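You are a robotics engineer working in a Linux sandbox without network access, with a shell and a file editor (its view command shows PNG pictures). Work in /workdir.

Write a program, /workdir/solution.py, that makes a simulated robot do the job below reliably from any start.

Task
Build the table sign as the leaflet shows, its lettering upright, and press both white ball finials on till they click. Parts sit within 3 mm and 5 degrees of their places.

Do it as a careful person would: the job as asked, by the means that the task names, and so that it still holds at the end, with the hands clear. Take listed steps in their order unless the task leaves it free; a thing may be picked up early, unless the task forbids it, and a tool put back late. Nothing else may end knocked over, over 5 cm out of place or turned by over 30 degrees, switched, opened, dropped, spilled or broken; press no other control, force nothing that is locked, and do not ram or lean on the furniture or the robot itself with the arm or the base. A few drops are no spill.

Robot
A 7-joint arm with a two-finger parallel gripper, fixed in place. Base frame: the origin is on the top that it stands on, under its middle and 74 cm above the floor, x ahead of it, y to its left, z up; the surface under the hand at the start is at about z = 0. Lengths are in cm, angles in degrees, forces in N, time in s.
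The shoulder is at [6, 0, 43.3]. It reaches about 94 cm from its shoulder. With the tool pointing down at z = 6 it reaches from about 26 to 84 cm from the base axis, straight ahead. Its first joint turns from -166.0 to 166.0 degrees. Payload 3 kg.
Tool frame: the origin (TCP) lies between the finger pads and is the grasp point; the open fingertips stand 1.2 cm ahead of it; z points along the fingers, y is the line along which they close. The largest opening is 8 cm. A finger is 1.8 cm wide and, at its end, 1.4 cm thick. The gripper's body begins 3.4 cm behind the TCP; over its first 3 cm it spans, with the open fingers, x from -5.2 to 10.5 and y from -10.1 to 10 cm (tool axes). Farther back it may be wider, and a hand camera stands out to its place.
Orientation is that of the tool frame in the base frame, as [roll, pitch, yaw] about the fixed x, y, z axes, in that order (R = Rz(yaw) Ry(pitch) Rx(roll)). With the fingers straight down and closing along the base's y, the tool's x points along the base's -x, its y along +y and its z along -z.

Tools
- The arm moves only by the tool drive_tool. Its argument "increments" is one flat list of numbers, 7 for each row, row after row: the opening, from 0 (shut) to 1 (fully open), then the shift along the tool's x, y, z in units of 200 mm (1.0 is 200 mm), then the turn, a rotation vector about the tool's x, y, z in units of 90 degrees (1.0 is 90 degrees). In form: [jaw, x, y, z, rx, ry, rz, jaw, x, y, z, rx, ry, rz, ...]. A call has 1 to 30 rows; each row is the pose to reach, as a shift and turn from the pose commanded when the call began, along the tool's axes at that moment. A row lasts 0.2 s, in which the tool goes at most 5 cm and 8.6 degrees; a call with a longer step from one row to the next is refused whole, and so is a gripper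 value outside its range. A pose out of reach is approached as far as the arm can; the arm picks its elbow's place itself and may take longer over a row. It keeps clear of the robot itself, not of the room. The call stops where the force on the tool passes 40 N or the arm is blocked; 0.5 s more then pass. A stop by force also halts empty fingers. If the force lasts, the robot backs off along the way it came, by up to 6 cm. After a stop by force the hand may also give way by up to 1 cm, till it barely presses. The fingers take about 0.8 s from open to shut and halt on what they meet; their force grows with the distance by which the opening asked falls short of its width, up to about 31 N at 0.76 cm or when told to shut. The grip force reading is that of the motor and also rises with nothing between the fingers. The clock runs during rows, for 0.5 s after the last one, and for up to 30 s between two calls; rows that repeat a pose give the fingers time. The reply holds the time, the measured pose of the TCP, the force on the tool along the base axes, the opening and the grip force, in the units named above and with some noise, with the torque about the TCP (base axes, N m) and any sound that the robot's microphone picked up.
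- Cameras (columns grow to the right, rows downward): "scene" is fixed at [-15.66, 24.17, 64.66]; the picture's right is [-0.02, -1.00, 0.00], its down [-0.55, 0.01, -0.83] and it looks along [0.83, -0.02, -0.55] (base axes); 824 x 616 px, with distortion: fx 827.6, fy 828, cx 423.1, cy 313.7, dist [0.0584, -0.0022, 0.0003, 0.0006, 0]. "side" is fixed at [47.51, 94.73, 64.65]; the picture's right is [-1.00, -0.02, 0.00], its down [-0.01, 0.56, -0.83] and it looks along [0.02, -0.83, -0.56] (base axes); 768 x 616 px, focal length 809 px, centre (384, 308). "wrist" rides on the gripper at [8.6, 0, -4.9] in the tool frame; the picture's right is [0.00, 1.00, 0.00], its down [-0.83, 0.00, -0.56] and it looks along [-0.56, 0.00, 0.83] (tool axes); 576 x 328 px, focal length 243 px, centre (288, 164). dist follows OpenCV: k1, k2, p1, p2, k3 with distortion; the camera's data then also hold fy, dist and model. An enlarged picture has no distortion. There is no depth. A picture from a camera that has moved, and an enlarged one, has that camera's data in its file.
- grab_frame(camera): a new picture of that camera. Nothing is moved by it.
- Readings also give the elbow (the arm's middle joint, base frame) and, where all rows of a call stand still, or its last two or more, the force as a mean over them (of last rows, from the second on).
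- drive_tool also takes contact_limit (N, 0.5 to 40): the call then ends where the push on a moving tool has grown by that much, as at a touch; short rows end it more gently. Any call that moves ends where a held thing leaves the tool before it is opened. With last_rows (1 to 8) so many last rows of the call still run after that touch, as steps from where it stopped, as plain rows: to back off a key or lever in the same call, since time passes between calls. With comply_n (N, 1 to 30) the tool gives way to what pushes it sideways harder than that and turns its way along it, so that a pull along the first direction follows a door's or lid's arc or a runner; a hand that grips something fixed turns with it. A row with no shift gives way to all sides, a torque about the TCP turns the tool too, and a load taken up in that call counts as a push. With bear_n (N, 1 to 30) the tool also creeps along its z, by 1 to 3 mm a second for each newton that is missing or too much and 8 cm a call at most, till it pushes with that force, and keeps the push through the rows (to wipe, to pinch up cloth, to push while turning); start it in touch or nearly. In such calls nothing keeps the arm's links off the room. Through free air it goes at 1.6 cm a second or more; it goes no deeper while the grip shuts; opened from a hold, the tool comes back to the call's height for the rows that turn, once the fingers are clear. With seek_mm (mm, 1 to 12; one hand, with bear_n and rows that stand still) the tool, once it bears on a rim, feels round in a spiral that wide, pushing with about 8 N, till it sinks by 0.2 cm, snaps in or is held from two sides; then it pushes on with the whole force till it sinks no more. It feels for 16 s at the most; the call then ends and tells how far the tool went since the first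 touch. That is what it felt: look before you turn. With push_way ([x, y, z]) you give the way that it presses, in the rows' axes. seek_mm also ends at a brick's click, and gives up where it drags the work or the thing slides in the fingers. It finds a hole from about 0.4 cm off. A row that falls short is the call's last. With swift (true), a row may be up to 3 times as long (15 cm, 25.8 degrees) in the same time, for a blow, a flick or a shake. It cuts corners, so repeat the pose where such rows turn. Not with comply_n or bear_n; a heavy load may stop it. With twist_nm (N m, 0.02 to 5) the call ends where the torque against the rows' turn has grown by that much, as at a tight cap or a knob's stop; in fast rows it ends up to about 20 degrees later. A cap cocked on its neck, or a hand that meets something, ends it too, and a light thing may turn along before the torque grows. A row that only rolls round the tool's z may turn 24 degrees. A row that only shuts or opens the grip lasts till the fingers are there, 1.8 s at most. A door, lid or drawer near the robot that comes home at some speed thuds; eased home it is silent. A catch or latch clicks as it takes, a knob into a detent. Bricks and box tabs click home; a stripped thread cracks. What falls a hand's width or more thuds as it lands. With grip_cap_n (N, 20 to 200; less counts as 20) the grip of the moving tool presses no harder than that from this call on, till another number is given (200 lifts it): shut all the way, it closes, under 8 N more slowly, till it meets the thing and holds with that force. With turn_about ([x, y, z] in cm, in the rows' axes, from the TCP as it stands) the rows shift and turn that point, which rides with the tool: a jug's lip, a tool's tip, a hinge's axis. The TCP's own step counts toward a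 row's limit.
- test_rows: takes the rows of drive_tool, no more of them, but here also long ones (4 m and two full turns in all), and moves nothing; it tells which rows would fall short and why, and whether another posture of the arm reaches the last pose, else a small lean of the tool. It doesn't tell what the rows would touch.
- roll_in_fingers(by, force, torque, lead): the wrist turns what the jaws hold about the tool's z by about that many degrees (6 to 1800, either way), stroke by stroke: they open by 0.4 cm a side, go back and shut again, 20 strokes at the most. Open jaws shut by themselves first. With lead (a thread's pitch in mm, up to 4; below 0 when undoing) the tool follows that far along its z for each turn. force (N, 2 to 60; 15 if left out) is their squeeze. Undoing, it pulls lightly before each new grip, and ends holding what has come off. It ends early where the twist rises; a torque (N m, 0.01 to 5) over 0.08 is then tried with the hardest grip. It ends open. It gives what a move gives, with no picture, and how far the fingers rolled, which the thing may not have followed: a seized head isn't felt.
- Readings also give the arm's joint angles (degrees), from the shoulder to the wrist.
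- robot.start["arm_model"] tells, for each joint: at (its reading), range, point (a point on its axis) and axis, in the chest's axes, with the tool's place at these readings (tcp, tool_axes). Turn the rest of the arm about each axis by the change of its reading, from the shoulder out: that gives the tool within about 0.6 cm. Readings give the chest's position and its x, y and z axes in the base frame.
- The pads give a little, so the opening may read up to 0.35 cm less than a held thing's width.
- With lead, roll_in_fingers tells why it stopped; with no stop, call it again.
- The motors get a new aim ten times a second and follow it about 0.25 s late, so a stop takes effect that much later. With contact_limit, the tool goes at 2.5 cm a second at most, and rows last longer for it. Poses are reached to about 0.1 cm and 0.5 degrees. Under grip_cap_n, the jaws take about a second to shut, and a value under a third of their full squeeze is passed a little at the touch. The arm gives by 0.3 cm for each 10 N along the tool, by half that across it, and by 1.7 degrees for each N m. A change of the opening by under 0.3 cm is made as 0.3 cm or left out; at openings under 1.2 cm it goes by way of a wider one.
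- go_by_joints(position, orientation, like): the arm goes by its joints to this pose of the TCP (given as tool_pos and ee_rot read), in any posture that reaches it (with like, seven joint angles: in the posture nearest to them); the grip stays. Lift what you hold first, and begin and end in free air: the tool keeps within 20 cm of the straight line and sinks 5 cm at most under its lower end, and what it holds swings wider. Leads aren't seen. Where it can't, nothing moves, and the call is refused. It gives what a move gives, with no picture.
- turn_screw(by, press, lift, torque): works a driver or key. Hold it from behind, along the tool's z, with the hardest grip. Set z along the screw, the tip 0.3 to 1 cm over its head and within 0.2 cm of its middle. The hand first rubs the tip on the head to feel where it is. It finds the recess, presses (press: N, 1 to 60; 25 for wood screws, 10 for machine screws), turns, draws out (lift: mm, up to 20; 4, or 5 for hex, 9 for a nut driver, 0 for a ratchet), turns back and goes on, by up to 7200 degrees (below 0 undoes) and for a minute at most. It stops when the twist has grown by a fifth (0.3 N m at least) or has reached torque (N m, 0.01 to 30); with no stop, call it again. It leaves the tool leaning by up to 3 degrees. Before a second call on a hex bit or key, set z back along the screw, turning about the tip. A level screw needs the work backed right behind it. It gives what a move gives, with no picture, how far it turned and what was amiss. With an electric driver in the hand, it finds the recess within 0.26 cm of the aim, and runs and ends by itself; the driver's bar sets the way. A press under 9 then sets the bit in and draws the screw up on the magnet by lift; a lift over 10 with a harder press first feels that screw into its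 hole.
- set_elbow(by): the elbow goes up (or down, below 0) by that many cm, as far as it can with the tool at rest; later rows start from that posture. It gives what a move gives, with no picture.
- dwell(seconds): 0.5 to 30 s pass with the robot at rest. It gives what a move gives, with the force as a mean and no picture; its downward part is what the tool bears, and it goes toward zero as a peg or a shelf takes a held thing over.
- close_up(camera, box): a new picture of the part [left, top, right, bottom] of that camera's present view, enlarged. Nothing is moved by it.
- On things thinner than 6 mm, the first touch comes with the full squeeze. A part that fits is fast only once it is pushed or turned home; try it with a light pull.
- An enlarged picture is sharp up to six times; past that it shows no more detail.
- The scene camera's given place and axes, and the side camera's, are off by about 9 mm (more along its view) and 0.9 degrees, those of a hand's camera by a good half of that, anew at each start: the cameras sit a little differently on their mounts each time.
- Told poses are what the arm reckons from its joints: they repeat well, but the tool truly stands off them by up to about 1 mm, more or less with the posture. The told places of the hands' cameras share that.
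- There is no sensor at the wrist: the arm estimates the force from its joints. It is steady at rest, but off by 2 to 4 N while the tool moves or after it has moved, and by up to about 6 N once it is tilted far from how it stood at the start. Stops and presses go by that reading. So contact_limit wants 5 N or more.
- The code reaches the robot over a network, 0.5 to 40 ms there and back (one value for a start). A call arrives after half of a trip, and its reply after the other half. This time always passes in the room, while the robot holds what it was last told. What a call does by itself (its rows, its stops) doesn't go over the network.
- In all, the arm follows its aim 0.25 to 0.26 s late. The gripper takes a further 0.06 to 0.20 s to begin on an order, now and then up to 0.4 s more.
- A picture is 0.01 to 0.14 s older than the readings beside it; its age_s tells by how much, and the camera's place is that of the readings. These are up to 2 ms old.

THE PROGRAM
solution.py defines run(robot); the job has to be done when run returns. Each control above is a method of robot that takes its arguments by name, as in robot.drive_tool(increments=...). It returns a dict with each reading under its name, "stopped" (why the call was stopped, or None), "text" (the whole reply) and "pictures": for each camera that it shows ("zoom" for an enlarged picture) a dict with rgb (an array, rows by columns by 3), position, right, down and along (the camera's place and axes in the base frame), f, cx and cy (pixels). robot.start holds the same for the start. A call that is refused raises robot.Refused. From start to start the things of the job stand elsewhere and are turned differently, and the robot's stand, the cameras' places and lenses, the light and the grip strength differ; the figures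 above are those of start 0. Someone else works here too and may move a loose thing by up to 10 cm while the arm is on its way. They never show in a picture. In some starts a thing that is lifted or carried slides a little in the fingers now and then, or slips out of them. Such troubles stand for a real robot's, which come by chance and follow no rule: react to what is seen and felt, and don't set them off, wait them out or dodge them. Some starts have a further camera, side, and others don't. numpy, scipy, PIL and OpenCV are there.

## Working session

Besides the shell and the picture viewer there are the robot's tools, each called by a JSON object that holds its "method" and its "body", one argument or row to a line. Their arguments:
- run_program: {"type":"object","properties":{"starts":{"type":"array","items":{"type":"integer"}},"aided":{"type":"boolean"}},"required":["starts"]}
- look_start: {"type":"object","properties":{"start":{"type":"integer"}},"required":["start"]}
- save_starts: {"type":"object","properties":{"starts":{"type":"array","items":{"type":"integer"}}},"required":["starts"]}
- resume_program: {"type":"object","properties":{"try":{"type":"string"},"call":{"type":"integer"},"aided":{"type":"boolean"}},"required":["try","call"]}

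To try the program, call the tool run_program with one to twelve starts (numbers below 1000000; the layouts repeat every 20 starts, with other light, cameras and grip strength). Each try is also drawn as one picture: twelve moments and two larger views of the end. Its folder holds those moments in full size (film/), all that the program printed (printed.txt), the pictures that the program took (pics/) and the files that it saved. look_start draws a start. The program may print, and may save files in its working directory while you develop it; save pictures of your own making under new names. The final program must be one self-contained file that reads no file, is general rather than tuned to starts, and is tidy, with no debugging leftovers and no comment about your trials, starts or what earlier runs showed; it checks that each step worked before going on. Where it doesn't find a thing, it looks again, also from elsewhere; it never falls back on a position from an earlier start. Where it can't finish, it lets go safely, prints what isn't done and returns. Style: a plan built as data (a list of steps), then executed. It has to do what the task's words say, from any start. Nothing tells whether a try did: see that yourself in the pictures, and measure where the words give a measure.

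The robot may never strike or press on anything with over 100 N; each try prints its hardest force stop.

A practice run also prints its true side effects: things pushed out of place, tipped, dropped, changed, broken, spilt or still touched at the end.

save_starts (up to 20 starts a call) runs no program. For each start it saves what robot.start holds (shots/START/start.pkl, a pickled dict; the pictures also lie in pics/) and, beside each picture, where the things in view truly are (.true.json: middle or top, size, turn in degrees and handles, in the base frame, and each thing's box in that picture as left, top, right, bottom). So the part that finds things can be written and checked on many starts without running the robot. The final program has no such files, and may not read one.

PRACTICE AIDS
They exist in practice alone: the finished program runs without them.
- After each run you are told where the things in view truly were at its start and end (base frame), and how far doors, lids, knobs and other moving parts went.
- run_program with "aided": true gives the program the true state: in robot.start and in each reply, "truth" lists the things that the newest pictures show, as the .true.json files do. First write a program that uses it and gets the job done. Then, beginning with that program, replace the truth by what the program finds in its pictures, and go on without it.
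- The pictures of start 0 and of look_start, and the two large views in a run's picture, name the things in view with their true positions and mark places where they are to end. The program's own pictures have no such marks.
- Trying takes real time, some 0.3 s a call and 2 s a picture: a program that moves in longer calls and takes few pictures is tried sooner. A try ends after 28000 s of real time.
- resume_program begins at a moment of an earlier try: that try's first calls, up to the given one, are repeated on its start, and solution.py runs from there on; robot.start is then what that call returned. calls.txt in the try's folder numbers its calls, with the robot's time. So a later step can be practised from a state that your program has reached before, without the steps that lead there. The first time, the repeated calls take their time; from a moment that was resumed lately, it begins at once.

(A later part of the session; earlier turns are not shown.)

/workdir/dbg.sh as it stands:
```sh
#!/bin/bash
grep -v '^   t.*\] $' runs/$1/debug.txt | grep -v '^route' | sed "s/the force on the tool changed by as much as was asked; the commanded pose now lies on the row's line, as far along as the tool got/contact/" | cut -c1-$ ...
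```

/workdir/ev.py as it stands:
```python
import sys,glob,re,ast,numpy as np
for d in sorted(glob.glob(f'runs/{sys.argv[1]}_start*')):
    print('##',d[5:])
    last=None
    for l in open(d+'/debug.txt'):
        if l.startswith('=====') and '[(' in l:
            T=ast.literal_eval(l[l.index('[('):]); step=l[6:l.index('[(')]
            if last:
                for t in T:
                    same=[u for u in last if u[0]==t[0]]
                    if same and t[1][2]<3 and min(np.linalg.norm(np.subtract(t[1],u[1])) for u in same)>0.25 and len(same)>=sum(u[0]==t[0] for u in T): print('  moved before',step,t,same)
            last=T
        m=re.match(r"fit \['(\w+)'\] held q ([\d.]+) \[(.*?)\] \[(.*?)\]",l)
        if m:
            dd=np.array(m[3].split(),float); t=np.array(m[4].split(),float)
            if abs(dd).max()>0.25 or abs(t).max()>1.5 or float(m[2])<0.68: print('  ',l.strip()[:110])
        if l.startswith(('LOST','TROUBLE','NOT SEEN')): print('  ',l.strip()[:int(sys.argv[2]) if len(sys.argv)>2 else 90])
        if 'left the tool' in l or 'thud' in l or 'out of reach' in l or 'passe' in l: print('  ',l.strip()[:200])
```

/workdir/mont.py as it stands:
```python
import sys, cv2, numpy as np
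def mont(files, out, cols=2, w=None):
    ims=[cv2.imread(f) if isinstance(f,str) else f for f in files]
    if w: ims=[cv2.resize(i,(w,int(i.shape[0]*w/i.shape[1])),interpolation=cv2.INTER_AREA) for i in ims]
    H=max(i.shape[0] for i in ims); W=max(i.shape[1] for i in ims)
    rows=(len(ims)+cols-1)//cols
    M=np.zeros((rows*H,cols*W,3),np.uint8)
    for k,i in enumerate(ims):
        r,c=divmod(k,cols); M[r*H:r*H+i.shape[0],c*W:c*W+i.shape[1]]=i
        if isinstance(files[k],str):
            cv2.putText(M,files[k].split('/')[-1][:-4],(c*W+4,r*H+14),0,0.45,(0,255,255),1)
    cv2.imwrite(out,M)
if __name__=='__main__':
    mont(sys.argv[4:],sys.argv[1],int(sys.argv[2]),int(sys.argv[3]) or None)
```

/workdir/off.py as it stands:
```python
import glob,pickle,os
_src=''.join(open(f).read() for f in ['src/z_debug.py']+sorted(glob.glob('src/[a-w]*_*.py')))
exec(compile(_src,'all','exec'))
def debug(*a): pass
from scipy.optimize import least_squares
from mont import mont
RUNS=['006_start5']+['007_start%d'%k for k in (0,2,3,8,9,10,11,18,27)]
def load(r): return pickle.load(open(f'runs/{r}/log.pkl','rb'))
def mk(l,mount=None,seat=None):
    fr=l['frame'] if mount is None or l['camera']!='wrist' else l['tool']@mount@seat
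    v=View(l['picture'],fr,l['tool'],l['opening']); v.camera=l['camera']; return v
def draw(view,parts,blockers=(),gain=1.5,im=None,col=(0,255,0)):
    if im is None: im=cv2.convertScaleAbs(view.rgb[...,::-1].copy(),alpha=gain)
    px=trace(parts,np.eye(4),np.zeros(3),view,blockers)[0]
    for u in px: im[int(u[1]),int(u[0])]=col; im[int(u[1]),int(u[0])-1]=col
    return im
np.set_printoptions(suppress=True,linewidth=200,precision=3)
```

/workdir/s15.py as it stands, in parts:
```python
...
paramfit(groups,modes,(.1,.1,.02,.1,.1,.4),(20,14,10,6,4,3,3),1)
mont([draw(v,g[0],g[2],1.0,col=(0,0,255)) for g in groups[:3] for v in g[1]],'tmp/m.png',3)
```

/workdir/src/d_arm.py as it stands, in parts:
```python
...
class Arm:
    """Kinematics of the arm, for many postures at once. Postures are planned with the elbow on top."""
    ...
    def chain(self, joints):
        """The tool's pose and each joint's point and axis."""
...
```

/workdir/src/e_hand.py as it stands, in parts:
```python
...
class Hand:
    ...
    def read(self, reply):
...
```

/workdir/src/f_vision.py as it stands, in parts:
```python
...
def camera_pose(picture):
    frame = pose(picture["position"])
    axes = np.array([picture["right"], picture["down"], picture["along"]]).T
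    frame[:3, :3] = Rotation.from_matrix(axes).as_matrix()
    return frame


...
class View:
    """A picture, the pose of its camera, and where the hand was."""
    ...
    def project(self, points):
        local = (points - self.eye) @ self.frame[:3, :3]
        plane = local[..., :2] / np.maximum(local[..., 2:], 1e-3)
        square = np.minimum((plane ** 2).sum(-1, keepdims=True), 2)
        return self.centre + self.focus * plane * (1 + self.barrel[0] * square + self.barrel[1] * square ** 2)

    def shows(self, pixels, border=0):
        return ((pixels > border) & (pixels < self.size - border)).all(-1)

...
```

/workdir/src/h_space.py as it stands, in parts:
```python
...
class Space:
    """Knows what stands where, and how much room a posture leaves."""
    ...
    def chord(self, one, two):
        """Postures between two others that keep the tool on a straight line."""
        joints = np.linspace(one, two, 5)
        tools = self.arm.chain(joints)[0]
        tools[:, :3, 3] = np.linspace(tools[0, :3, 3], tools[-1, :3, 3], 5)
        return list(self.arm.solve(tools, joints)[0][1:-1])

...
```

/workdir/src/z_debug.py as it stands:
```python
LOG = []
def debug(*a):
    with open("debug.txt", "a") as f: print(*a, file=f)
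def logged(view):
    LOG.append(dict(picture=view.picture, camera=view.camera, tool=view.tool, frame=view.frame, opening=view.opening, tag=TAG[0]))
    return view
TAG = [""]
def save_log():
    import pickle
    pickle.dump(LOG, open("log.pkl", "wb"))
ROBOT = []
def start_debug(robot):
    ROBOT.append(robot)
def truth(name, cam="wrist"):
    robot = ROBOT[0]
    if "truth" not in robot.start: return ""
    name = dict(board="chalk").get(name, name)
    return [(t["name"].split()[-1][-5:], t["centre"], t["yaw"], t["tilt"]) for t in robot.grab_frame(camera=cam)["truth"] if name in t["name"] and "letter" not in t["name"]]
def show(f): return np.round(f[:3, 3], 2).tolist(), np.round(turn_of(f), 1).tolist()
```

{"method": "run_program", "body": {
  "starts": [35,55,33,14,10,11,12,16,17,18,25,23],
  "aided": true
}}

```text
start 35: the program ran to its end; ended at 359 s after 274 calls; force stops 0; side effects: none; picture: runs/013_start35/film.png
truly, at the start (base frame, cm): terrazzo sign foot middle [14.0, 46.7, 1.6], turned 175.0 degrees; grooved post middle [15.3, 62.5, 8.0], turned 0.0 degrees; grooved post middle [21.7, 62.5, 8.0], turned 0.0 degrees; treats chalkboard middle [27.5, 27.0, 7.2], turned -90.0 degrees; white ball finial middle [29.0, 47.8, 1.1], turned 19.0 degrees; white ball finial middle [-0.6, 45.0, 1.1], turned -21.0 degrees; leaflet middle [47.0, 50.4, 13.3], turned -98.0 degrees
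truly, at the end (base frame, cm): terrazzo sign foot middle [14.0, 46.7, 1.6], turned 175.0 degrees; grooved post middle [7.4, 47.2, 8.7], turned 175.0 degrees; grooved post middle [20.7, 46.1, 8.7], turned -4.0 degrees; treats chalkboard middle [14.2, 46.7, 9.2], turned 175.0 degrees; white ball finial middle [6.9, 47.3, 16.1], turned -140.0 degrees; white ball finial middle [21.3, 46.1, 16.1], turned -170.0 degrees; leaflet middle [47.0, 50.4, 13.3], turned -98.0 degrees

start 55: the program ran to its end; ended at 359 s after 273 calls; force stops 0; side effects: none; picture: runs/013_start55/film.png
truly, at the start (base frame, cm): terrazzo sign foot middle [14.0, 46.7, 1.6], turned 175.0 degrees; grooved post middle [15.3, 62.5, 8.0], turned 0.0 degrees; grooved post middle [21.7, 62.5, 8.0], turned 0.0 degrees; treats chalkboard middle [27.5, 27.0, 7.2], turned -90.0 degrees; white ball finial middle [29.0, 47.8, 1.1], turned 19.0 degrees; white ball finial middle [-0.6, 45.0, 1.1], turned -21.0 degrees
truly, at the end (base frame, cm): terrazzo sign foot middle [14.0, 46.7, 1.6], turned 175.0 degrees; grooved post middle [20.7, 46.2, 8.7], turned -4.0 degrees; grooved post middle [7.4, 47.2, 8.7], turned 175.0 degrees; treats chalkboard middle [14.1, 46.7, 9.2], turned 176.0 degrees; white ball finial middle [6.9, 47.3, 16.1], turned -139.0 degrees; white ball finial middle [21.2, 46.1, 16.1], turned -170.0 degrees; leaflet middle [47.0, 50.4, 13.3], turned -98.0 degrees

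start 33: the program ran to its end; ended at 361 s after 289 calls; force stops 0; side effects: none; picture: runs/013_start33/film.png
truly, at the start (base frame, cm): terrazzo sign foot middle [20.3, 46.2, 1.6], turned 81.0 degrees; grooved post middle [15.3, 72.5, 8.0], turned 0.0 degrees; grooved post middle [21.7, 72.5, 8.0], turned 0.0 degrees; treats chalkboard middle [27.5, 37.0, 7.2], turned -90.0 degrees; white ball finial middle [21.3, 67.1, 1.1], turned 154.0 degrees; white ball finial middle [6.2, 55.1, 1.1], turned -136.0 degrees; yellow letter block middle [13.5, 14.5, 1.5], turned 0.0 degrees; pink letter block middle [20.3, 14.0, 1.5], turned -90.0 degrees
truly, at the end (base frame, cm): terrazzo sign foot middle [20.3, 46.2, 1.6], turned 81.0 degrees; grooved post middle [19.3, 39.6, 8.7], turned -99.0 degrees; grooved post middle [21.4, 52.8, 8.7], turned 81.0 degrees; treats chalkboard middle [20.4, 46.3, 9.2], turned 81.0 degrees; white ball finial middle [21.4, 53.3, 16.1], turned 157.0 degrees; white ball finial middle [19.2, 39.1, 16.1], turned -144.0 degrees; pink letter block middle [20.3, 14.0, 1.5], turned -90.0 degrees; yellow letter block middle [13.5, 14.5, 1.5], turned 0.0 degrees
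TROUBLE stand the second post in the foot the post does not sit in the fingers as expected

start 14: the program ran to its end; ended at 155 s after 335 calls; force stops 0; side effects: none; picture: runs/013_start14/film.png
truly, at the start (base frame, cm): terrazzo sign foot middle [13.2, 44.3, 1.6], turned -160.0 degrees; grooved post middle [15.3, 77.5, 8.0], turned 0.0 degrees; grooved post middle [21.7, 77.5, 8.0], turned 0.0 degrees; treats chalkboard middle [27.5, 42.0, 7.2], turned -90.0 degrees; white ball finial middle [10.3, 80.2, 1.1], turned -124.0 degrees; white ball finial middle [1.4, 54.8, 1.1], turned 15.0 degrees
truly, at the end (base frame, cm): terrazzo sign foot middle [13.2, 44.3, 1.6], turned -160.0 degrees; grooved post middle [15.3, 77.5, 8.0], turned 0.0 degrees; grooved post middle [21.7, 77.5, 8.0], turned 0.0 degrees; treats chalkboard middle [27.5, 42.0, 7.2], turned -90.0 degrees; white ball finial middle [10.3, 80.2, 1.1], turned -124.0 degrees; white ball finial middle [1.4, 54.8, 1.1], turned 15.0 degrees
TROUBLE find the parts the fingers are not seen
TROUBLE find the parts the fingers are not seen
TROUBLE find the parts the fingers are not seen

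start 10: the program ran to its end; ended at 432 s after 366 calls; force stops 0; side effects: none; picture: runs/013_start10/film.png
truly, at the start (base frame, cm): terrazzo sign foot middle [10.1, 40.0, 1.6], turned 2.0 degrees; grooved post middle [15.3, 62.5, 8.0], turned 0.0 degrees; grooved post middle [21.7, 62.5, 8.0], turned 0.0 degrees; treats chalkboard middle [27.5, 27.0, 7.2], turned -90.0 degrees; white ball finial middle [39.4, 32.0, 1.1], turned 172.0 degrees; white ball finial middle [12.3, 58.2, 1.1], turned 10.0 degrees; leaflet middle [44.2, 58.9, 13.3], turned -90.0 degrees
truly, at the end (base frame, cm): terrazzo sign foot middle [10.1, 40.0, 1.6], turned 2.0 degrees; grooved post middle [3.5, 39.8, 8.7], turned -179.0 degrees; grooved post middle [16.8, 40.2, 8.7], turned 2.0 degrees; treats chalkboard middle [10.0, 40.0, 9.2], turned -179.0 degrees; white ball finial middle [17.3, 40.2, 16.1], turned -101.0 degrees; white ball finial middle [3.0, 39.8, 16.1], turned 146.0 degrees
TROUBLE stand the first post in the foot the post is not in the fingers

start 11: the program ran to its end; ended at 356 s after 281 calls; force stops 0; side effects: none; picture: runs/013_start11/film.png
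truly, at the start (base frame, cm): terrazzo sign foot middle [2.3, 70.7, 1.6], turned 115.0 degrees; grooved post middle [15.3, 72.5, 8.0], turned 0.0 degrees; grooved post middle [21.7, 72.5, 8.0], turned 0.0 degrees; treats chalkboard middle [27.5, 37.0, 7.2], turned -90.0 degrees; white ball finial middle [36.6, 38.2, 1.1], turned -58.0 degrees; white ball finial middle [6.1, 44.2, 1.1], turned -39.0 degrees; pink letter block middle [20.3, 14.0, 1.5], turned -90.0 degrees; red letter block middle [20.7, 8.0, 1.5], turned 90.0 degrees; yellow letter block middle [13.5, 14.5, 1.5], turned 0.0 degrees; leaflet middle [48.8, 70.0, 13.3], turned -89.0 degrees
truly, at the end (base frame, cm): terrazzo sign foot middle [2.3, 70.7, 1.6], turned 115.0 degrees; grooved post middle [5.1, 64.7, 8.7], turned -64.0 degrees; grooved post middle [-0.6, 76.8, 8.7], turned 115.0 degrees; treats chalkboard middle [2.2, 70.8, 9.2], turned -65.0 degrees; white ball finial middle [5.4, 64.3, 16.1], turned 30.0 degrees; white ball finial middle [-0.8, 77.2, 16.1], turned 162.0 degrees

start 12: the program ran to its end; ended at 361 s after 286 calls; force stops 0; side effects: none; picture: runs/013_start12/film.png
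truly, at the start (base frame, cm): terrazzo sign foot middle [8.1, 58.8, 1.6], turned 175.0 degrees; grooved post middle [15.3, 72.5, 8.0], turned 0.0 degrees; grooved post middle [21.7, 72.5, 8.0], turned 0.0 degrees; treats chalkboard middle [27.5, 37.0, 7.2], turned -90.0 degrees; white ball finial middle [38.3, 27.7, 1.1], turned -143.0 degrees; white ball finial middle [28.4, 64.8, 1.1], turned -31.0 degrees
truly, at the end (base frame, cm): terrazzo sign foot middle [8.1, 58.8, 1.6], turned 175.0 degrees; grooved post middle [14.8, 58.3, 8.7], turned -5.0 degrees; grooved post middle [1.5, 59.4, 8.7], turned 175.0 degrees; treats chalkboard middle [8.2, 58.8, 9.2], turned -5.0 degrees; white ball finial middle [1.0, 59.4, 16.1], turned -153.0 degrees; white ball finial middle [15.3, 58.3, 16.1], turned 173.0 degrees; leaflet middle [49.5, 60.7, 13.3], turned -94.0 degrees

start 16: the program ran to its end; ended at 389 s after 289 calls; force stops 0; side effects: none; picture: runs/013_start16/film.png
truly, at the start (base frame, cm): terrazzo sign foot middle [25.0, 56.6, 1.6], turned -158.0 degrees; grooved post middle [15.3, 72.5, 8.0], turned 0.0 degrees; grooved post middle [21.7, 72.5, 8.0], turned 0.0 degrees; treats chalkboard middle [27.5, 37.0, 7.2], turned -90.0 degrees; white ball finial middle [4.5, 61.0, 1.1], turned 61.0 degrees; white ball finial middle [10.1, 46.5, 1.1], turned -44.0 degrees; pink letter block middle [20.3, 14.0, 1.5], turned -90.0 degrees; yellow letter block middle [13.5, 14.5, 1.5], turned 0.0 degrees
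truly, at the end (base frame, cm): terrazzo sign foot middle [25.0, 56.7, 1.6], turned -158.0 degrees; grooved post middle [31.2, 59.1, 8.7], turned 23.0 degrees; grooved post middle [18.8, 54.2, 8.7], turned -159.0 degrees; treats chalkboard middle [25.0, 56.7, 9.2], turned -158.0 degrees; white ball finial middle [31.7, 59.3, 16.1], turned -27.0 degrees; white ball finial middle [18.4, 54.0, 16.1], turned 157.0 degrees; leaflet middle [49.5, 65.4, 13.3], turned -94.0 degrees

start 17: the program ran to its end; ended at 369 s after 283 calls; force stops 0; side effects: none; picture: runs/013_start17/film.png
truly, at the start (base frame, cm): terrazzo sign foot middle [3.2, 58.8, 1.6], turned 86.0 degrees; grooved post middle [15.3, 72.5, 8.0], turned 0.0 degrees; grooved post middle [21.7, 72.5, 8.0], turned 0.0 degrees; treats chalkboard middle [27.5, 37.0, 7.2], turned -90.0 degrees; white ball finial middle [19.7, 40.2, 1.1], turned 32.0 degrees; white ball finial middle [13.5, 56.0, 1.1], turned 158.0 degrees; leaflet middle [37.5, 69.3, 13.3], turned -89.0 degrees
truly, at the end (base frame, cm): terrazzo sign foot middle [3.2, 58.8, 1.6], turned 86.0 degrees; grooved post middle [2.7, 52.1, 8.7], turned -94.0 degrees; grooved post middle [3.7, 65.4, 8.7], turned 87.0 degrees; treats chalkboard middle [3.2, 58.9, 9.2], turned -94.0 degrees; white ball finial middle [2.7, 51.6, 16.1], turned -31.0 degrees; white ball finial middle [3.7, 65.9, 16.1], turned 69.0 degrees; leaflet middle [37.5, 69.3, 13.3], turned -89.0 degrees

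start 18: the program ran to its end; ended at 361 s after 284 calls; force stops 0; side effects: none; picture: runs/013_start18/film.png
truly, at the start (base frame, cm): terrazzo sign foot middle [14.0, 51.0, 1.6], turned 19.0 degrees; grooved post middle [15.3, 67.5, 8.0], turned 0.0 degrees; grooved post middle [21.7, 67.5, 8.0], turned 0.0 degrees; treats chalkboard middle [27.5, 32.0, 7.2], turned -90.0 degrees; white ball finial middle [16.7, 37.9, 1.1], turned -175.0 degrees; white ball finial middle [21.1, 38.6, 1.1], turned 81.0 degrees; leaflet middle [39.5, 69.9, 13.3], turned -82.0 degrees
truly, at the end (base frame, cm): terrazzo sign foot middle [14.0, 51.0, 1.6], turned 19.0 degrees; grooved post middle [7.7, 48.8, 8.7], turned -162.0 degrees; grooved post middle [20.3, 53.2, 8.7], turned 19.0 degrees; treats chalkboard middle [14.0, 51.0, 9.2], turned -161.0 degrees; white ball finial middle [7.2, 48.7, 16.1], turned 108.0 degrees; white ball finial middle [20.8, 53.4, 16.1], turned 127.0 degrees

start 25: the program ran to its end; ended at 375 s after 286 calls; force stops 0; side effects: none; picture: runs/013_start25/film.png
truly, at the start (base frame, cm): terrazzo sign foot middle [15.5, 56.9, 1.6], turned -144.0 degrees; grooved post middle [20.3, 77.5, 8.0], turned 0.0 degrees; grooved post middle [26.7, 77.5, 8.0], turned 0.0 degrees; treats chalkboard middle [32.5, 42.0, 7.2], turned -90.0 degrees; white ball finial middle [19.1, 69.6, 1.1], turned 70.0 degrees; white ball finial middle [24.7, 30.8, 1.1], turned -38.0 degrees; yellow letter block middle [18.5, 19.5, 1.5], turned 0.0 degrees; pink letter block middle [25.3, 19.0, 1.5], turned -90.0 degrees; purple letter block middle [19.0, 13.2, 1.5], turned -90.0 degrees; red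 letter block middle [25.7, 13.0, 1.5], turned 90.0 degrees
truly, at the end (base frame, cm): terrazzo sign foot middle [15.5, 56.9, 1.6], turned -144.0 degrees; grooved post middle [10.2, 53.0, 8.7], turned -144.0 degrees; grooved post middle [20.9, 60.9, 8.7], turned 36.0 degrees; treats chalkboard middle [15.6, 56.9, 9.2], turned -144.0 degrees; white ball finial middle [9.8, 52.7, 16.1], turned 22.0 degrees; white ball finial middle [21.3, 61.2, 16.1], turned -8.0 degrees

start 23: the program ran to its end; ended at 345 s after 273 calls; force stops 0; side effects: none; picture: runs/013_start23/film.png
truly, at the start (base frame, cm): terrazzo sign foot middle [30.7, 64.5, 1.6], turned 93.0 degrees; grooved post middle [15.3, 67.5, 8.0], turned 0.0 degrees; grooved post middle [21.7, 67.5, 8.0], turned 0.0 degrees; treats chalkboard middle [27.5, 32.0, 7.2], turned -90.0 degrees; white ball finial middle [14.3, 40.9, 1.1], turned -5.0 degrees; white ball finial middle [22.1, 47.6, 1.1], turned -110.0 degrees
truly, at the end (base frame, cm): terrazzo sign foot middle [30.7, 64.5, 1.6], turned 93.0 degrees; grooved post middle [30.4, 71.2, 8.7], turned 93.0 degrees; grooved post middle [31.1, 57.9, 8.7], turned -87.0 degrees; treats chalkboard middle [30.7, 64.5, 9.2], turned -87.0 degrees; white ball finial middle [30.3, 71.7, 16.1], turned 170.0 degrees; white ball finial middle [31.1, 57.4, 16.1], turned -102.0 degrees; leaflet middle [49.3, 66.7, 13.3], turned -92.0 degrees
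```

```bash
cd /workdir; python3 ev.py 013 420 | cut -c1-420 | awk '!/start14/{print} /start14/{print}' | grep -v "out of reach" | head -70; grep -v '^fit\|^spot\|^route' runs/013_start14/debug.txt | cut -c1-200 | head -12
```

```text
## 013_start10
   t 93.0 p [21.75, 62.6, 17.99] F [0.4, -1.6, -0.7] w 0.0 q [76, 38, -2, 102, 16, 44, -117] ['stopped in row 6: the held thing left the tool; the commanded pose is now the measured one']
   LOST post [('foot', [10.1, 40.0, 1.6], 2.0, 0), ('post', [15.3, 62.5, 8.0], 0.0, 0), ('post', [21.7, 62.5, 8.0], 0.0, 0), ('board', [27.5, 27.0, 7.2], -90.0, 0), ('inial', [39.4, 32.0, 1.1], 172.0, 0), ('inial', [12.3, 58.2, 1.1], 10.0, 0), ('aflet', [44.2, 58.9, 13.3], -90.0, 0)]
   TROUBLE the post is not in the fingers [('foot', [10.1, 40.0, 1.6], 2.0, 0), ('post', [15.3, 62.5, 8.0], 0.0, 0), ('post', [21.7, 62.5, 8.0], 0.0, 0), ('board', [27.5, 27.0, 7.2], -90.0, 0), ('inial', [39.4, 32.0, 1.1], 172.0, 0), ('inial', [12.3, 58.2, 1.1], 10.0, 0), ('aflet', [44.2, 58.9, 13.3], -90.0, 0)] [('foot', [10.1, 40.0, 1.6], 2.0, 0), ('post', [15.3, 62.5, 8.0], 0.0, 0), ('post', [21.7, 62.5, 8.0], 0.0
   fit ['finial'] held q 0.72 [ 0.32 -0.   -0.31] [-0.  -0.4 -0. ] -> ([17.73, 40.31, 17.43], [0.4, 0.3, 91.6]) L
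## 013_start11
   NOT SEEN [('post', [15.3, 72.5, 8.0], 0.0, 0), ('post', [21.7, 72.5, 8.0], 0.0, 0)]
## 013_start12
   fit ['board'] held q 0.99 [-0.5   0.03 -0.09] [-0.1  0.4  0. ] -> ([27.37, 36.9, 12.2], [-0.1, 0.5, 89.0]) L41
## 013_start14
   TROUBLE the fingers are not seen [('foot', [13.2, 44.3, 1.6], -160.0, 0), ('post', [15.3, 77.5, 8.0], 0.0, 0), ('post', [21.7, 77.5, 8.0], 0.0, 0), ('board', [27.5, 42.0, 7.2], -90.0, 0), ('inial', [10.3, 80.2, 1.1], -124.0, 0), ('inial', [1.4, 54.8, 1.1], 15.0, 0)] [('foot', [13.2, 44.3, 1.6], -160.0, 0), ('post', [15.3, 77.5, 8.0], 0.0, 0), ('post', [21.7, 77.5, 8.0], 0.0, 0), ('board', [27.5, 42.0, 7.2], -90.0,
   TROUBLE the fingers are not seen [('foot', [13.2, 44.3, 1.6], -160.0, 0), ('post', [15.3, 77.5, 8.0], 0.0, 0), ('post', [21.7, 77.5, 8.0], 0.0, 0), ('board', [27.5, 42.0, 7.2], -90.0, 0), ('inial', [10.3, 80.2, 1.1], -124.0, 0), ('inial', [1.4, 54.8, 1.1], 15.0, 0)] [('foot', [13.2, 44.3, 1.6], -160.0, 0), ('post', [15.3, 77.5, 8.0], 0.0, 0), ('post', [21.7, 77.5, 8.0], 0.0, 0), ('board', [27.5, 42.0, 7.2], -90.0,
   TROUBLE the fingers are not seen [('foot', [13.2, 44.3, 1.6], -160.0, 0), ('post', [15.3, 77.5, 8.0], 0.0, 0), ('post', [21.7, 77.5, 8.0], 0.0, 0), ('board', [27.5, 42.0, 7.2], -90.0, 0), ('inial', [10.3, 80.2, 1.1], -124.0, 0), ('inial', [1.4, 54.8, 1.1], 15.0, 0)] [('foot', [13.2, 44.3, 1.6], -160.0, 0), ('post', [15.3, 77.5, 8.0], 0.0, 0), ('post', [21.7, 77.5, 8.0], 0.0, 0), ('board', [27.5, 42.0, 7.2], -90.0,
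## 013_start16
   NOT SEEN [('inial', [3.4, 53.1, 1.1], -175.0, 0), ('inial', [18.4, 54.0, 16.1], 157.0, 0)]
## 013_start17
## 013_start18
   fit ['board'] held q 0.89 [-0.43 -0.02 -0.09] [-0.1  0.1  0.4] -> ([27.49, 31.93, 12.19], [-0.0, 0.1, 89.0]) L
   NOT SEEN [('inial', [16.7, 37.9, 1.1], -175.0, 0), ('inial', [20.5, 29.9, 1.1], 91.0, 0)]
## 013_start23
## 013_start25
   NOT SEEN [('inial', [26.0, 70.6, 1.1], 67.0, 0), ('inial', [21.3, 61.2, 16.1], -8.0, 0)]
## 013_start33
   fit ['post'] held q 0.58 [-0.1   0.1   0.33] [-0.4 -0.  -0.1] -> ([15.25, 72.42, 5.41], [-0.4, 0.0, 0.2]) L26
   TROUBLE the post does not sit in the fingers as expected [('foot', [20.3, 46.2, 1.6], 81.0, 0), ('post', [15.3, 72.5, 11.1], 0.0, 0), ('post', [21.3, 52.8, 8.7], 81.0, 0), ('board', [27.5, 37.0, 7.2], -90.0, 0), ('inial', [21.3, 67.1, 1.1], 154.0, 0), ('inial', [6.2, 55.1, 1.1], -136.0, 0), ('aflet', [44.6, 70.3, 13.3], -80.0, 0)] [('foot', [20.3, 46.2, 1.6], 81.0, 0), ('post', [15.3, 72.5, 11.1], 0.0, 0), ('post'
   fit ['post'] held q 0.88 [-0.47  0.01  1.92] [ 0.  -0.2  0. ] -> ([19.26, 39.68, 2.56], [0.2, -0.0, -98.4]) L3
   NOT SEEN [('inial', [14.0, 61.2, 1.1], 166.0, 0), ('inial', [6.2, 55.1, 1.1], -136.0, 0)]
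## 013_start35
   fit ['board'] held q 0.81 [ 0.14 -0.02 -0.32] [-0.2 -0.6  0. ] -> ([27.5, 26.93, 12.53], [0.7, -0.3, 89.8]) L3
## 013_start55
   t 0.0 p [-24.34, 50.39, 35.69] F [0.0, 0.0, 0.0] w 8.0 q [11, -50, 95, 111, 53, 73, 88] 
===== find the parts [('foot', [13.2, 44.3, 1.6], -160.0, 0), ('post', [15.3, 77.5, 8.0], 0.0, 0), ('post', [21.7, 77.5, 8.0], 0.0, 0), ('board', [27.5, 42.0, 7.2], -90.0, 0), ('inial', [10.3, 80.2, 1
   t 3.5 p [-24.44, 50.34, 42.03] F [-0.1, 0.7, -0.3] w 8.0 q [13, -50, 88, 107, 51, 81, 88] 
   t 4.6 p [-24.41, 50.35, 41.99] F [0.2, 0.6, -0.1] w 8.0 q [13, -50, 88, 107, 51, 81, 88] 
   t 5.7 p [-24.41, 50.36, 41.99] F [0.2, 0.5, -0.1] w 8.0 q [13, -50, 88, 107, 51, 81, 88] 
   t 9.2 p [-8.25, 45.91, 56.24] F [-0.3, 1.6, 0.8] w 8.0 q [2, -83, 50, 116, 68, 113, 29] ["out of reach, approached as far as the arm can: row 8 (row 8: the arm would meet the robot's body; short by
   t 10.2 p [-8.28, 45.92, 56.22] F [-0.3, 1.6, 0.8] w 8.0 q [2, -83, 50, 116, 68, 113, 29] 
   t 11.2 p [-8.28, 45.92, 56.22] F [-0.3, 1.7, 0.8] w 8.0 q [2, -83, 50, 116, 68, 113, 29] 
   t 12.3 p [-7.94, 44.14, 58.72] F [0.2, 2.8, 2.1] w 8.0 q [-1, -86, 45, 116, 69, 118, 25] ["out of reach, approached as far as the arm can: row 2 (row 2: the arm would meet the robot's body; short b
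   t 13.3 p [-7.95, 44.13, 58.68] F [0.6, 1.9, 1.4] w 8.0 q [-1, -86, 45, 116, 69, 118, 25] 
   t 14.4 p [-7.95, 44.13, 58.68] F [0.6, 1.9, 1.3] w 8.0 q [-1, -86, 45, 116, 69, 118, 25] 
   t 15.8 p [-7.23, 43.45, 59.76] F [-1.9, 2.9, 1.4] w 8.0 q [-6, -90, 40, 117, 73, 123, 22] ["out of reach, approached as far as the arm can: row 2 (row 2: the arm would meet the robot's body; short 
```

```bash
cd /workdir && head -12 runs/013_start14/calls.txt; ./dbg.sh 013_start33 200 | sed -n '/second post/,/slide the board/p' | cut -c1-200; ./dbg.sh 013_start11 200 | grep -B8 -A6 "NOT SEEN" | cut -c1-200; python3 - <<'E'
exec(open('/workdir/off.py').read())
import pickle
st=pickle.load(open('shots/14/start.pkl','rb'))
arm=Arm(st); sp=Space(arm)
a=np.array([13,-50,88,107,51,81,88.]); b=np.array([78,-23,0,142,0,70,0.])
js=np.array([a,*sp.chord(a,b),b]); print(js.round()); T,P,_=arm.chain(js); print(T[:,:3,3].round(1)); print(P[:,3].round())
E
```

```text
1 0.1 s grab_frame
2 0.2 s grab_frame
3 3.5 s drive_tool
4 4.6 s dwell
5 5.7 s dwell
6 9.2 s drive_tool
7 10.2 s dwell
8 11.2 s dwell
9 12.3 s drive_tool
10 13.3 s dwell
11 14.4 s dwell
12 15.8 s drive_tool
===== stand the second post in the foot [('foot', [20.3, 46.2, 1.6], 81.0, 0), ('post', [15.3, 72.5, 8.0], 0.0, 0), ('post', [21.3, 52.8, 8.7], 81.0, 0), ('board', [27.5, 37.0, 7.2], -90.0, 0), ('inia
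best grip post 2.9 ([0.0, 0.0, 12.6], [179.3, 0.0, 15.7])
fit ['post']  q 0.90 [ 0.31 -0.18 -0.01] [-0.   0.   0.3] -> ([15.37, 72.55, 0.7], [-0.0, 0.0, 0.1]) L23
fit ['post']  q 0.91 [ 0.  0. -0.] [-0.   0.   0.2] -> ([15.37, 72.55, 0.7], [-0.0, 0.0, 0.3]) L23
fit ['post']  q 0.60 [-0.02 -0.   -0.01] [-0.  -0.   0.2] -> ([15.35, 72.55, 0.7], [-0.0, -0.0, -179.7]) L23
fit ['post'] held q 0.58 [-0.1   0.1   0.33] [-0.4 -0.  -0.1] -> ([15.25, 72.42, 5.41], [-0.4, 0.0, 0.2]) L26
TRUTH [('post', [15.3, 72.5, 11.1], 0.0, 0), ('post', [21.3, 52.8, 8.7], 81.0, 0)]
TROUBLE the post does not sit in the fingers as expected [('foot', [20.3, 46.2, 1.6], 81.0, 0), ('post', [15.3, 72.5, 11.1], 0.0, 0), ('post', [21.3, 52.8, 8.7], 81.0, 0), ('board', [27.5, 37.0, 7.2],
fit ['foot', 'post']  q 0.97 [-0.16  0.04  0.01] [0. 0. 0.] -> ([20.24, 46.33, 0.03], [0.0, -0.0, 81.5]) L27
TRUTH [('foot', [20.3, 46.2, 1.6], 81.0, 0)]
fit ['post'] held q 0.88 [-0.47  0.01  1.92] [ 0.  -0.2  0. ] -> ([19.26, 39.68, 2.56], [0.2, -0.0, -98.4]) L30
TRUTH [('post', [19.2, 39.6, 9.9], -99.0, 0), ('post', [21.3, 52.8, 8.7], 81.0, 0)]
fit ['foot', 'post']  q 1.00 [ 0.06 -0.06  0.  ] [-0.  0. -0.] -> ([20.3, 46.28, 0.03], [0.0, -0.0, 81.5]) L31
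TRUTH [('foot', [20.3, 46.2, 1.6], 81.0, 0)]
lower to 2.4 free True left [0.02 0.01 2.34] [-0.4 -0.2 -0.5]
lower to 2.05 free True left [0.03 0.04 2.08] [-0.4 -0.2 -0.5]
lower to 1.3 free True left [-0.03 -0.    1.36] [-0.4 -0.2 -0.5]
   t 166.7 p [19.37, 39.64, 15.84] F [-1.2, -1.2, -0.4] w 1.72 q [61, 16, 9, 145, -8, 30, -3] ["stopped in row 8: contact"]
lower to -0.8 free False left [-0.    0.06 -0.11] [-0.4 -0.2 -0.4]
   t 168.4 p [19.41, 39.63, 15.84] F [-2.4, -1.0, -0.2] w 1.72 q [61, 16, 10, 145, -8, 30, -3] ["stopped in row 6: contact"]
lower to -1.6098230463448524 free False left [ 0.04  0.05 -0.11] [-0.4 -0.2 -0.5]
fit ['post']  q 0.85 [ 0.04 -0.02 -0.04] [ 0.   0.  -0.4] -> ([19.35, 39.68, 1.39], [-0.0, 0.0, -99.0]) L32
TRUTH [('post', [19.3, 39.6, 8.7], -99.0, 0), ('post', [21.3, 52.8, 8.7], 81.0, 0)]
===== slide the board down the grooves [('foot', [20.3, 46.2, 1.6], 81.0, 0), ('post', [19.3, 39.6, 8.7], -99.0, 0), ('post', [21.3, 52.8, 8.7], 81.0, 0), ('board', [27.5, 37.0, 7.2], -90.0, 0), ('ini
fit ['leaflet']  q 0.17 [ 0.2  0.  -0. ] [ 0.  -0.   0.2] -> ([48.7, 60.01, -0.0], [0.0, -0.0, -89.8]) L10
fit ['leaflet']  q 0.27 [-0.8   2.07  0.  ] [-0. -0. -0.] -> ([-6.9, 64.18, 0.0], [-0.0, -0.0, -90.0]) L10
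fit ['leaflet']  q 0.31 [-0.79  1.87 -0.  ] [-0.  -0.  -0.1] -> ([-6.89, 77.98, -0.0], [0.0, -0.0, -90.1]) L10
===== stand the first post in the foot [('foot', [2.3, 70.7, 1.6], 115.0, 0), ('post', [15.3, 72.5, 8.0], 0.0, 0), ('post', [21.7, 72.5, 8.0], 0.0, 0), ('board', [27.5, 37.0, 7.2], -90.0, 0), ('inial'
best grip post 2.3 ([0.0, 0.0, 12.6], [180.0, 0.0, 0.0])
fit ['post']  q 0.70 [ 0.1   0.14 -0.01] [ 0.   0.  -0.1] -> ([21.66, 72.52, 0.68], [0.0, -0.0, 179.9]) L12
fit ['post']  q 0.63 [ 0.   -0.   -0.01] [-0.  0. -0.] -> ([21.66, 72.52, 0.67], [0.0, -0.0, 179.9]) L12
fit ['post']  q 0.86 [-0.01  0.   -0.01] [-0.   0.   0.1] -> ([21.65, 72.52, 0.67], [0.0, 0.0, 0.0]) L12
NOT SEEN [('post', [15.3, 72.5, 8.0], 0.0, 0), ('post', [21.7, 72.5, 8.0], 0.0, 0)]
best grip post 2.3 ([0.0, 0.0, 12.6], [180.0, 0.0, 0.0])
fit ['post']  q 0.82 [ 0.08  0.17 -0.04] [ 0.   0.  -0.3] -> ([15.24, 72.53, 0.66], [0.0, 0.0, -0.2]) L14
fit ['post']  q 0.87 [-0.    0.   -0.02] [-0.  0. -0.] -> ([15.23, 72.53, 0.64], [0.0, 0.0, -0.2]) L14
fit ['post']  q 0.55 [-0.01 -0.   -0.01] [-0. -0. -0.] -> ([15.23, 72.53, 0.64], [0.0, -0.0, 179.8]) L14
fit ['post'] held q 0.91 [ 0.06 -0.05  0.09] [ 0.1  0.3 -0. ] -> ([15.25, 72.51, 5.55], [0.1, -0.3, -0.2]) L17
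TRUTH [('post', [15.3, 72.5, 13.0], 0.0, 0), ('post', [21.7, 72.5, 8.0], 0.0, 0)]
[[ 13. -50.  88. 107.  51.  81.  88.]
 [ 46. -21.  66. 131.  19.  52.  82.]
 [ 59. -28.  44. 143.  22.  51.  52.]
 [ 69. -27.  22. 146.  13.  58.  26.]
 [ 78. -23.   0. 142.   0.  70.   0.]]
[[-24.5  50.2  42. ]
 [-14.9  47.   42.1]
 [ -5.3  43.8  42.2]
 [  4.3  40.6  42.3]
 [ 14.   37.4  42.4]]
[[-19.   3.  64.]
 [ -5.  -1.  74.]
 [ -4.  -5.  74.]
 [  0.  -6.  75.]
 [  5.  -5.  76.]]
```

```bash
cd /workdir && python3 - <<'E'
exec(open('/workdir/off.py').read())
import pickle
for k in range(20):
    st=pickle.load(open(f'shots/{k}/start.pkl','rb'))
    arm=Arm(st); T,P,_=arm.chain(np.array([st['joint angles']],float))
    print(k,np.round(st['pictures']['scene']['position']),'tool',np.round(st['tool_pos']),'elbow',np.round(st['elbow']),'wrist',P[0,5].round(),np.round(st['joint angles']))
E
```

```text
0 [-16.  24.  65.] tool [53. -6. 34.] elbow [11. -3. 76.] wrist [45. -6. 55.] [ 27.  -6. -34. 139.  -5.  46.  -4.]
1 [68. 84. 67.] tool [48.  1. 29.] elbow [10.  0. 76.] wrist [40.  1. 50.] [  1.  -7.   1. 151.   0.  37.   2.]
2 [73. 32. 75.] tool [ 48. -10.  29.] elbow [11. -1. 76.] wrist [39. -8. 49.] [-10.  -6.  -3. 150.  -1.  36. -12.]
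3 [  4. 125.  62.] tool [ 6. 51. 33.] elbow [ 6.  9. 75.] wrist [ 6. 42. 54.] [ 90.   2.   0. 133.   0.  46.  90.]
4 [104.  87.  66.] tool [13. 43. 27.] elbow [ 7.  7. 75.] wrist [11. 34. 48.] [ 79.  -3.   3. 149.   0.  33.  81.]
5 [-56. 113.  92.] tool [-7. 40. 30.] elbow [ 0.  2. 75.] wrist [-6. 32. 51.] [ 64. -13.  46. 150.  14.  40.  98.]
6 [-47. 123.  81.] tool [33. 26. 35.] elbow [ 1. -3. 76.] wrist [27. 20. 56.] [ 41. -24.   3. 156.   2.  48.  42.]
7 [ 90. -79.  62.] tool [ 32. -36.  31.] elbow [ 9. -4. 76.] wrist [ 27. -29.  52.] [-53.  -6.  -2. 146.  -0.  40. -54.]
8 [-21.  36.  74.] tool [47. 26. 29.] elbow [14.  5. 74.] wrist [39. 21. 49.] [ 32.   2.   0. 140.   0.  38.  33.]
9 [64. 69. 72.] tool [43. 32. 29.] elbow [13.  6. 74.] wrist [37. 26. 50.] [ 40.   3.   0. 138.   0.  39.  40.]
10 [-15.  95.  78.] tool [39. 39. 33.] elbow [12.  7. 75.] wrist [33. 33. 54.] [ 50.   2.   0. 132.   0.  46.  50.]
11 [-27.  97.  88.] tool [38. 33. 29.] elbow [11.  5. 75.] wrist [31. 27. 50.] [ 46.  -2.   1. 145.   0.  38.  46.]
12 [-13. 100.  83.] tool [ 4. 48. 35.] elbow [ 4.  5. 76.] wrist [ 4. 39. 56.] [ 61.  -6.  31. 138.   4.  48.  89.]
13 [-11. 111.  68.] tool [22. 37. 31.] elbow [ 6.  1. 76.] wrist [19. 29. 52.] [ 65. -13.   2. 154.   0.  40.  66.]
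14 [-42. 114.  62.] tool [-24.  50.  36.] elbow [-20.   3.  63.] wrist [-25.  42.  56.] [ 11. -50.  95. 111.  53.  73.  88.]
15 [-5. 93. 84.] tool [-19.  41.  29.] elbow [23. 21. 62.] wrist [-10.  39.  50.] [  34.   55.   91.  135.  -63.   66. -196.]
16 [-27. 116.  68.] tool [22. 41. 36.] elbow [ 6.  1. 76.] wrist [19. 33. 56.] [ 67. -13.   1. 145.   0.  48.  69.]
17 [-28. 147.  88.] tool [23. 46. 33.] elbow [ 9.  7. 75.] wrist [20. 38. 54.] [ 69.  -1.   1. 136.   0.  45.  70.]
18 [ 18. 101.  84.] tool [ 9. 54. 35.] elbow [ 7. 11. 74.] wrist [ 8. 45. 56.] [ 87.   4.   0. 126.   0.  50.  87.]
19 [-18.  99.  73.] tool [ 2. 47. 33.] elbow [ 3.  5. 75.] wrist [ 2. 38. 54.] [ 54.  -8.  42. 141.   7.  45.  90.]
```

View /workdir/runs/013_start14/film.png

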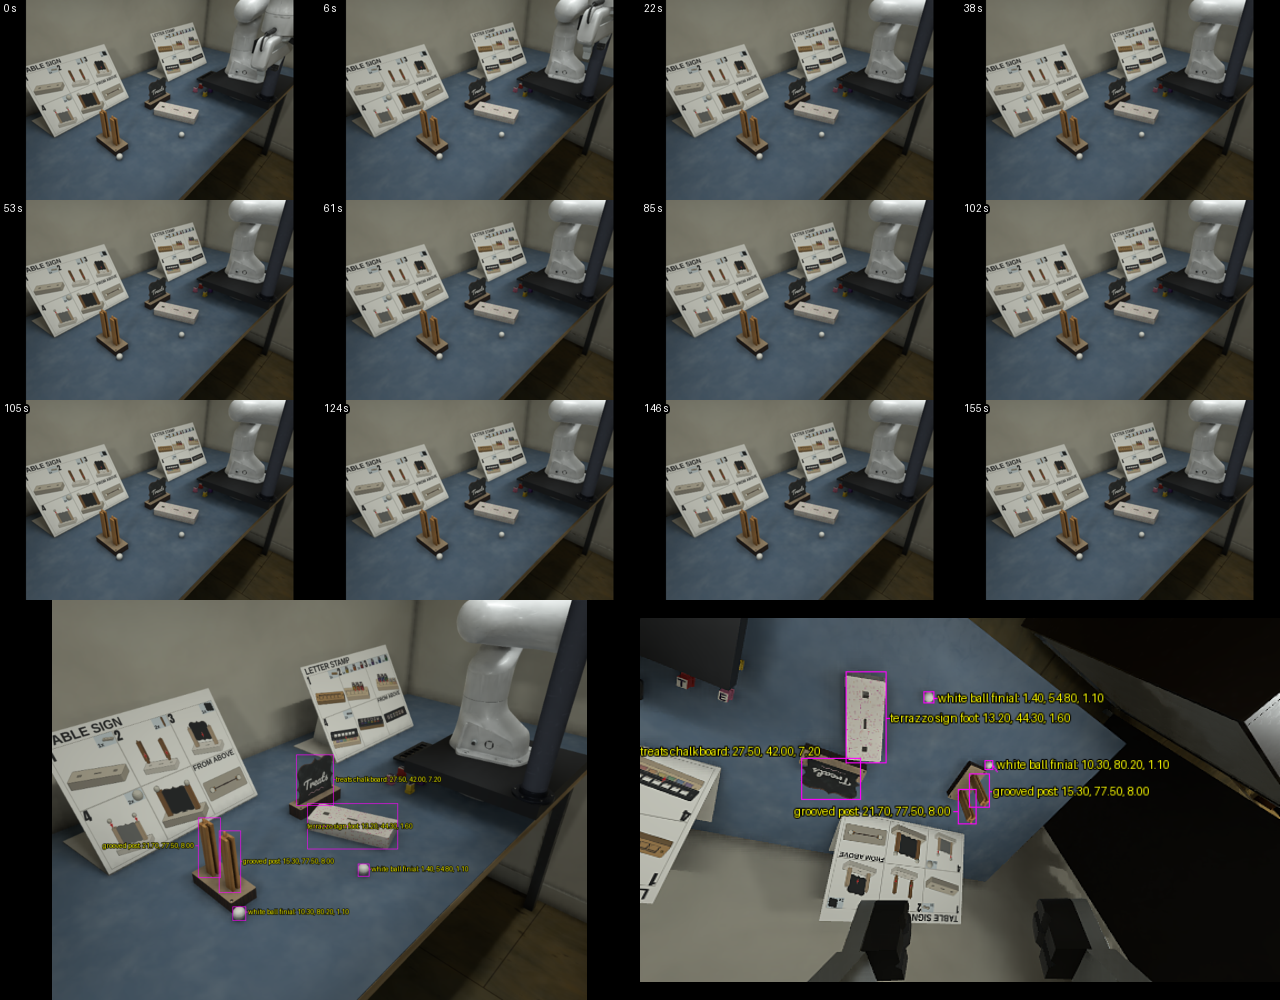

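```bash
cd /workdir && ls shots/14/pics shots/7/pics; python3 - <<'E'
exec(open('/workdir/off.py').read())
import pickle
ims=[]
for k,cam in ((14,'scene'),(7,'scene'),(4,'scene'),(1,'scene')):
    st=pickle.load(open(f'shots/{k}/start.pkl','rb')); p=st['pictures'][cam]
    v=View(p,camera_pose(p),np.eye(4),8); im=cv2.convertScaleAbs(p['rgb'][...,::-1].copy(),alpha=1.8)
    for z in range(10,90,10):
        u=v.project(np.array([[-15.,19,z]]))[0]; cv2.circle(im,tuple(u.astype(int).tolist()),3,(0,255,0),-1); cv2.putText(im,str(z),tuple(u.astype(int).tolist()),0,0.5,(0,255,0))
    ims.append(im)
mont(ims,'tmp/m.png',2)
for k in range(20):
    st=pickle.load(open(f'shots/{k}/start.pkl','rb'))
    for cam,p in st['pictures'].items():
        v=View(p,camera_pose(p),np.eye(4),8)
        zs=[z for z in range(10,130,5) if v.shows(v.project(np.array([[-15.,19,z]])))[0] and (np.array([-15.,19,z])-v.eye)@v.frame[:3,2]>5]
        if zs and max(zs)>40: print(k,cam,max(zs))
E
```

```text
shots/14/pics:
000_scene.json
000_scene.png
000_scene.true.json
000_side.json
000_side.png
000_side.true.json
000_wrist.json
000_wrist.png
000_wrist.true.json

shots/7/pics:
000_scene.json
000_scene.png
000_scene.true.json
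000_side.json
000_side.png
000_side.true.json
000_wrist.json
000_wrist.png
000_wrist.true.json
1 side 55
4 side 55
6 scene 60
6 side 70
7 side 55
10 side 65
11 side 65
12 side 75
13 side 70
14 scene 50
14 side 65
15 side 70
16 side 70
17 scene 50
17 side 75
19 side 65
```

View /workdir/tmp/m.png

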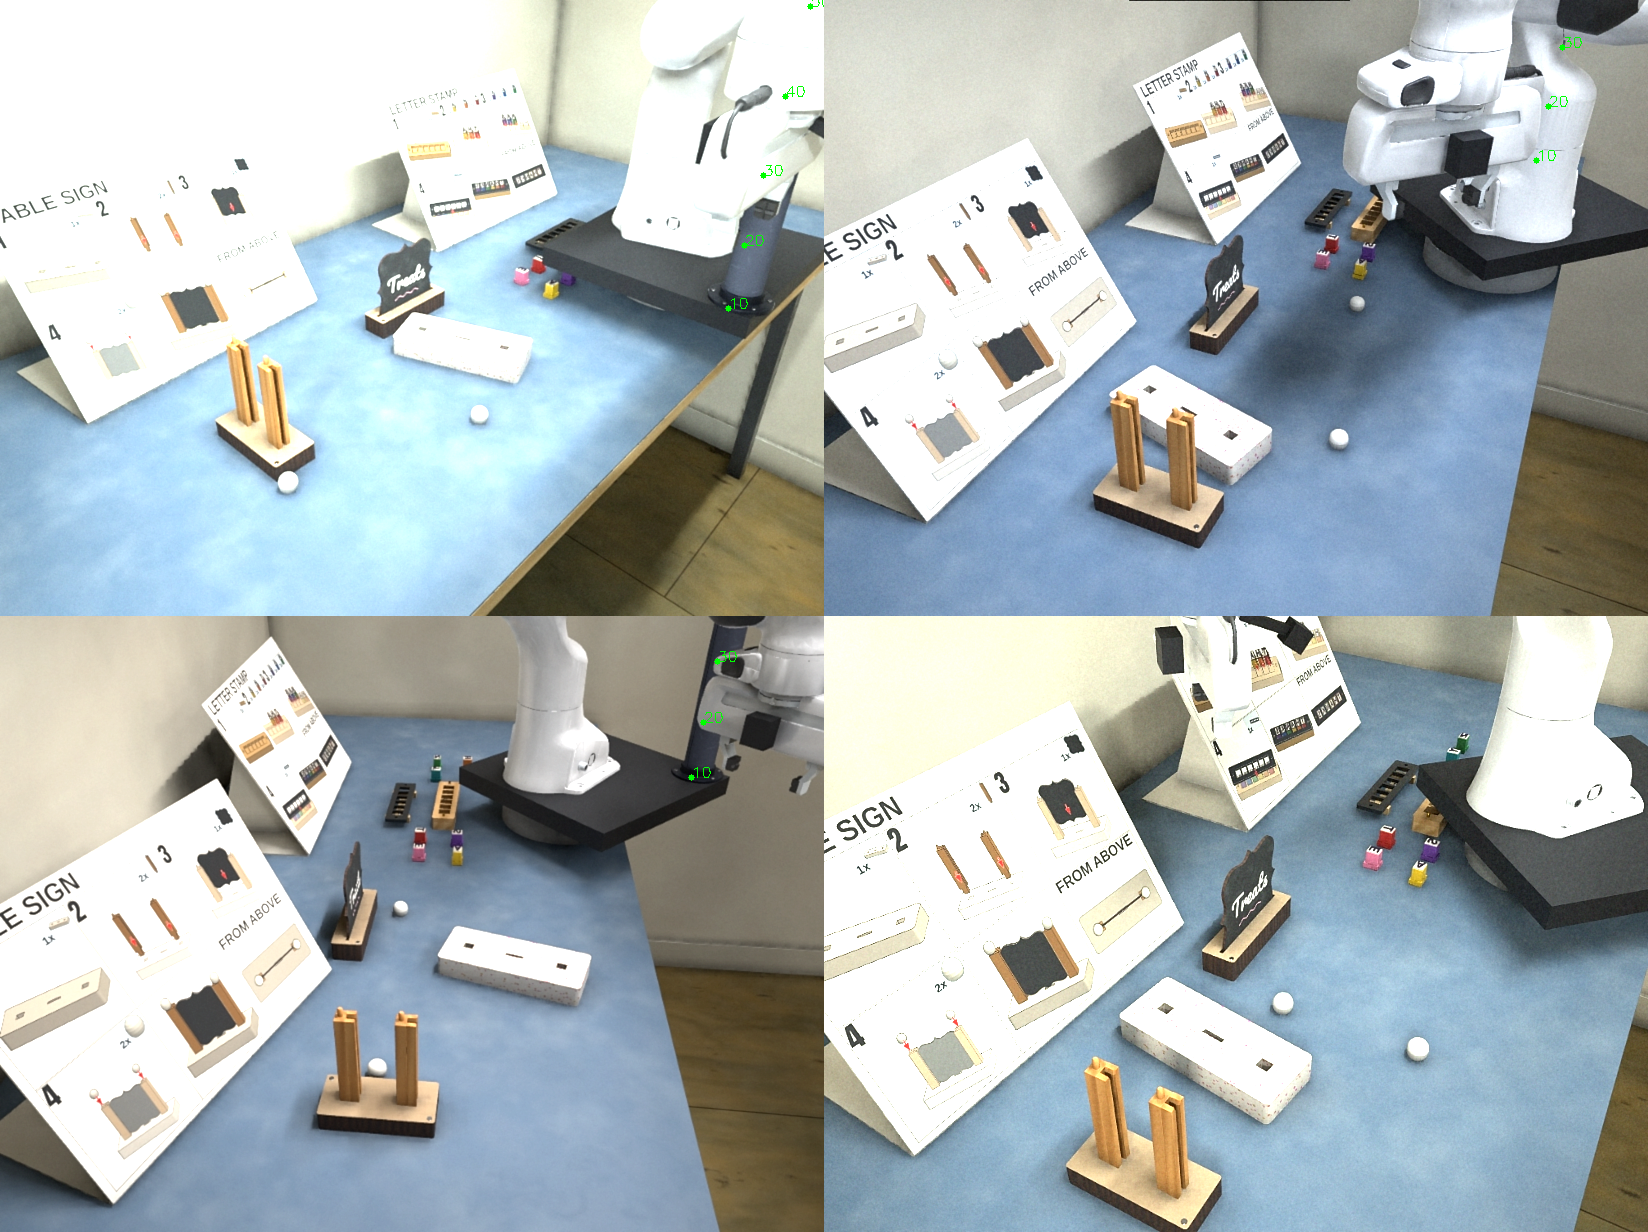

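```bash
cd /workdir && python3 - <<'E'
exec(open('/workdir/off.py').read())
import pickle
ims=[]
for k,cam in ((14,'side'),(12,'side')):
    st=pickle.load(open(f'shots/{k}/start.pkl','rb')); p=st['pictures'][cam]
    v=View(p,camera_pose(p),np.eye(4),8); im=cv2.convertScaleAbs(p['rgb'][...,::-1].copy(),alpha=1.4)
    for z in range(10,90,10):
        u=v.project(np.array([[-15.,19,z]]))[0]; cv2.circle(im,tuple(u.astype(int).tolist()),3,(0,255,0),-1); cv2.putText(im,str(z),tuple(u.astype(int).tolist()),0,0.5,(0,255,0))
    ims.append(im); print(p['position'])
mont(ims,'tmp/m.png',2)
E
```

```text
[-40.61 189.89  99.83]
[-35.4  142.77 140.63]
```

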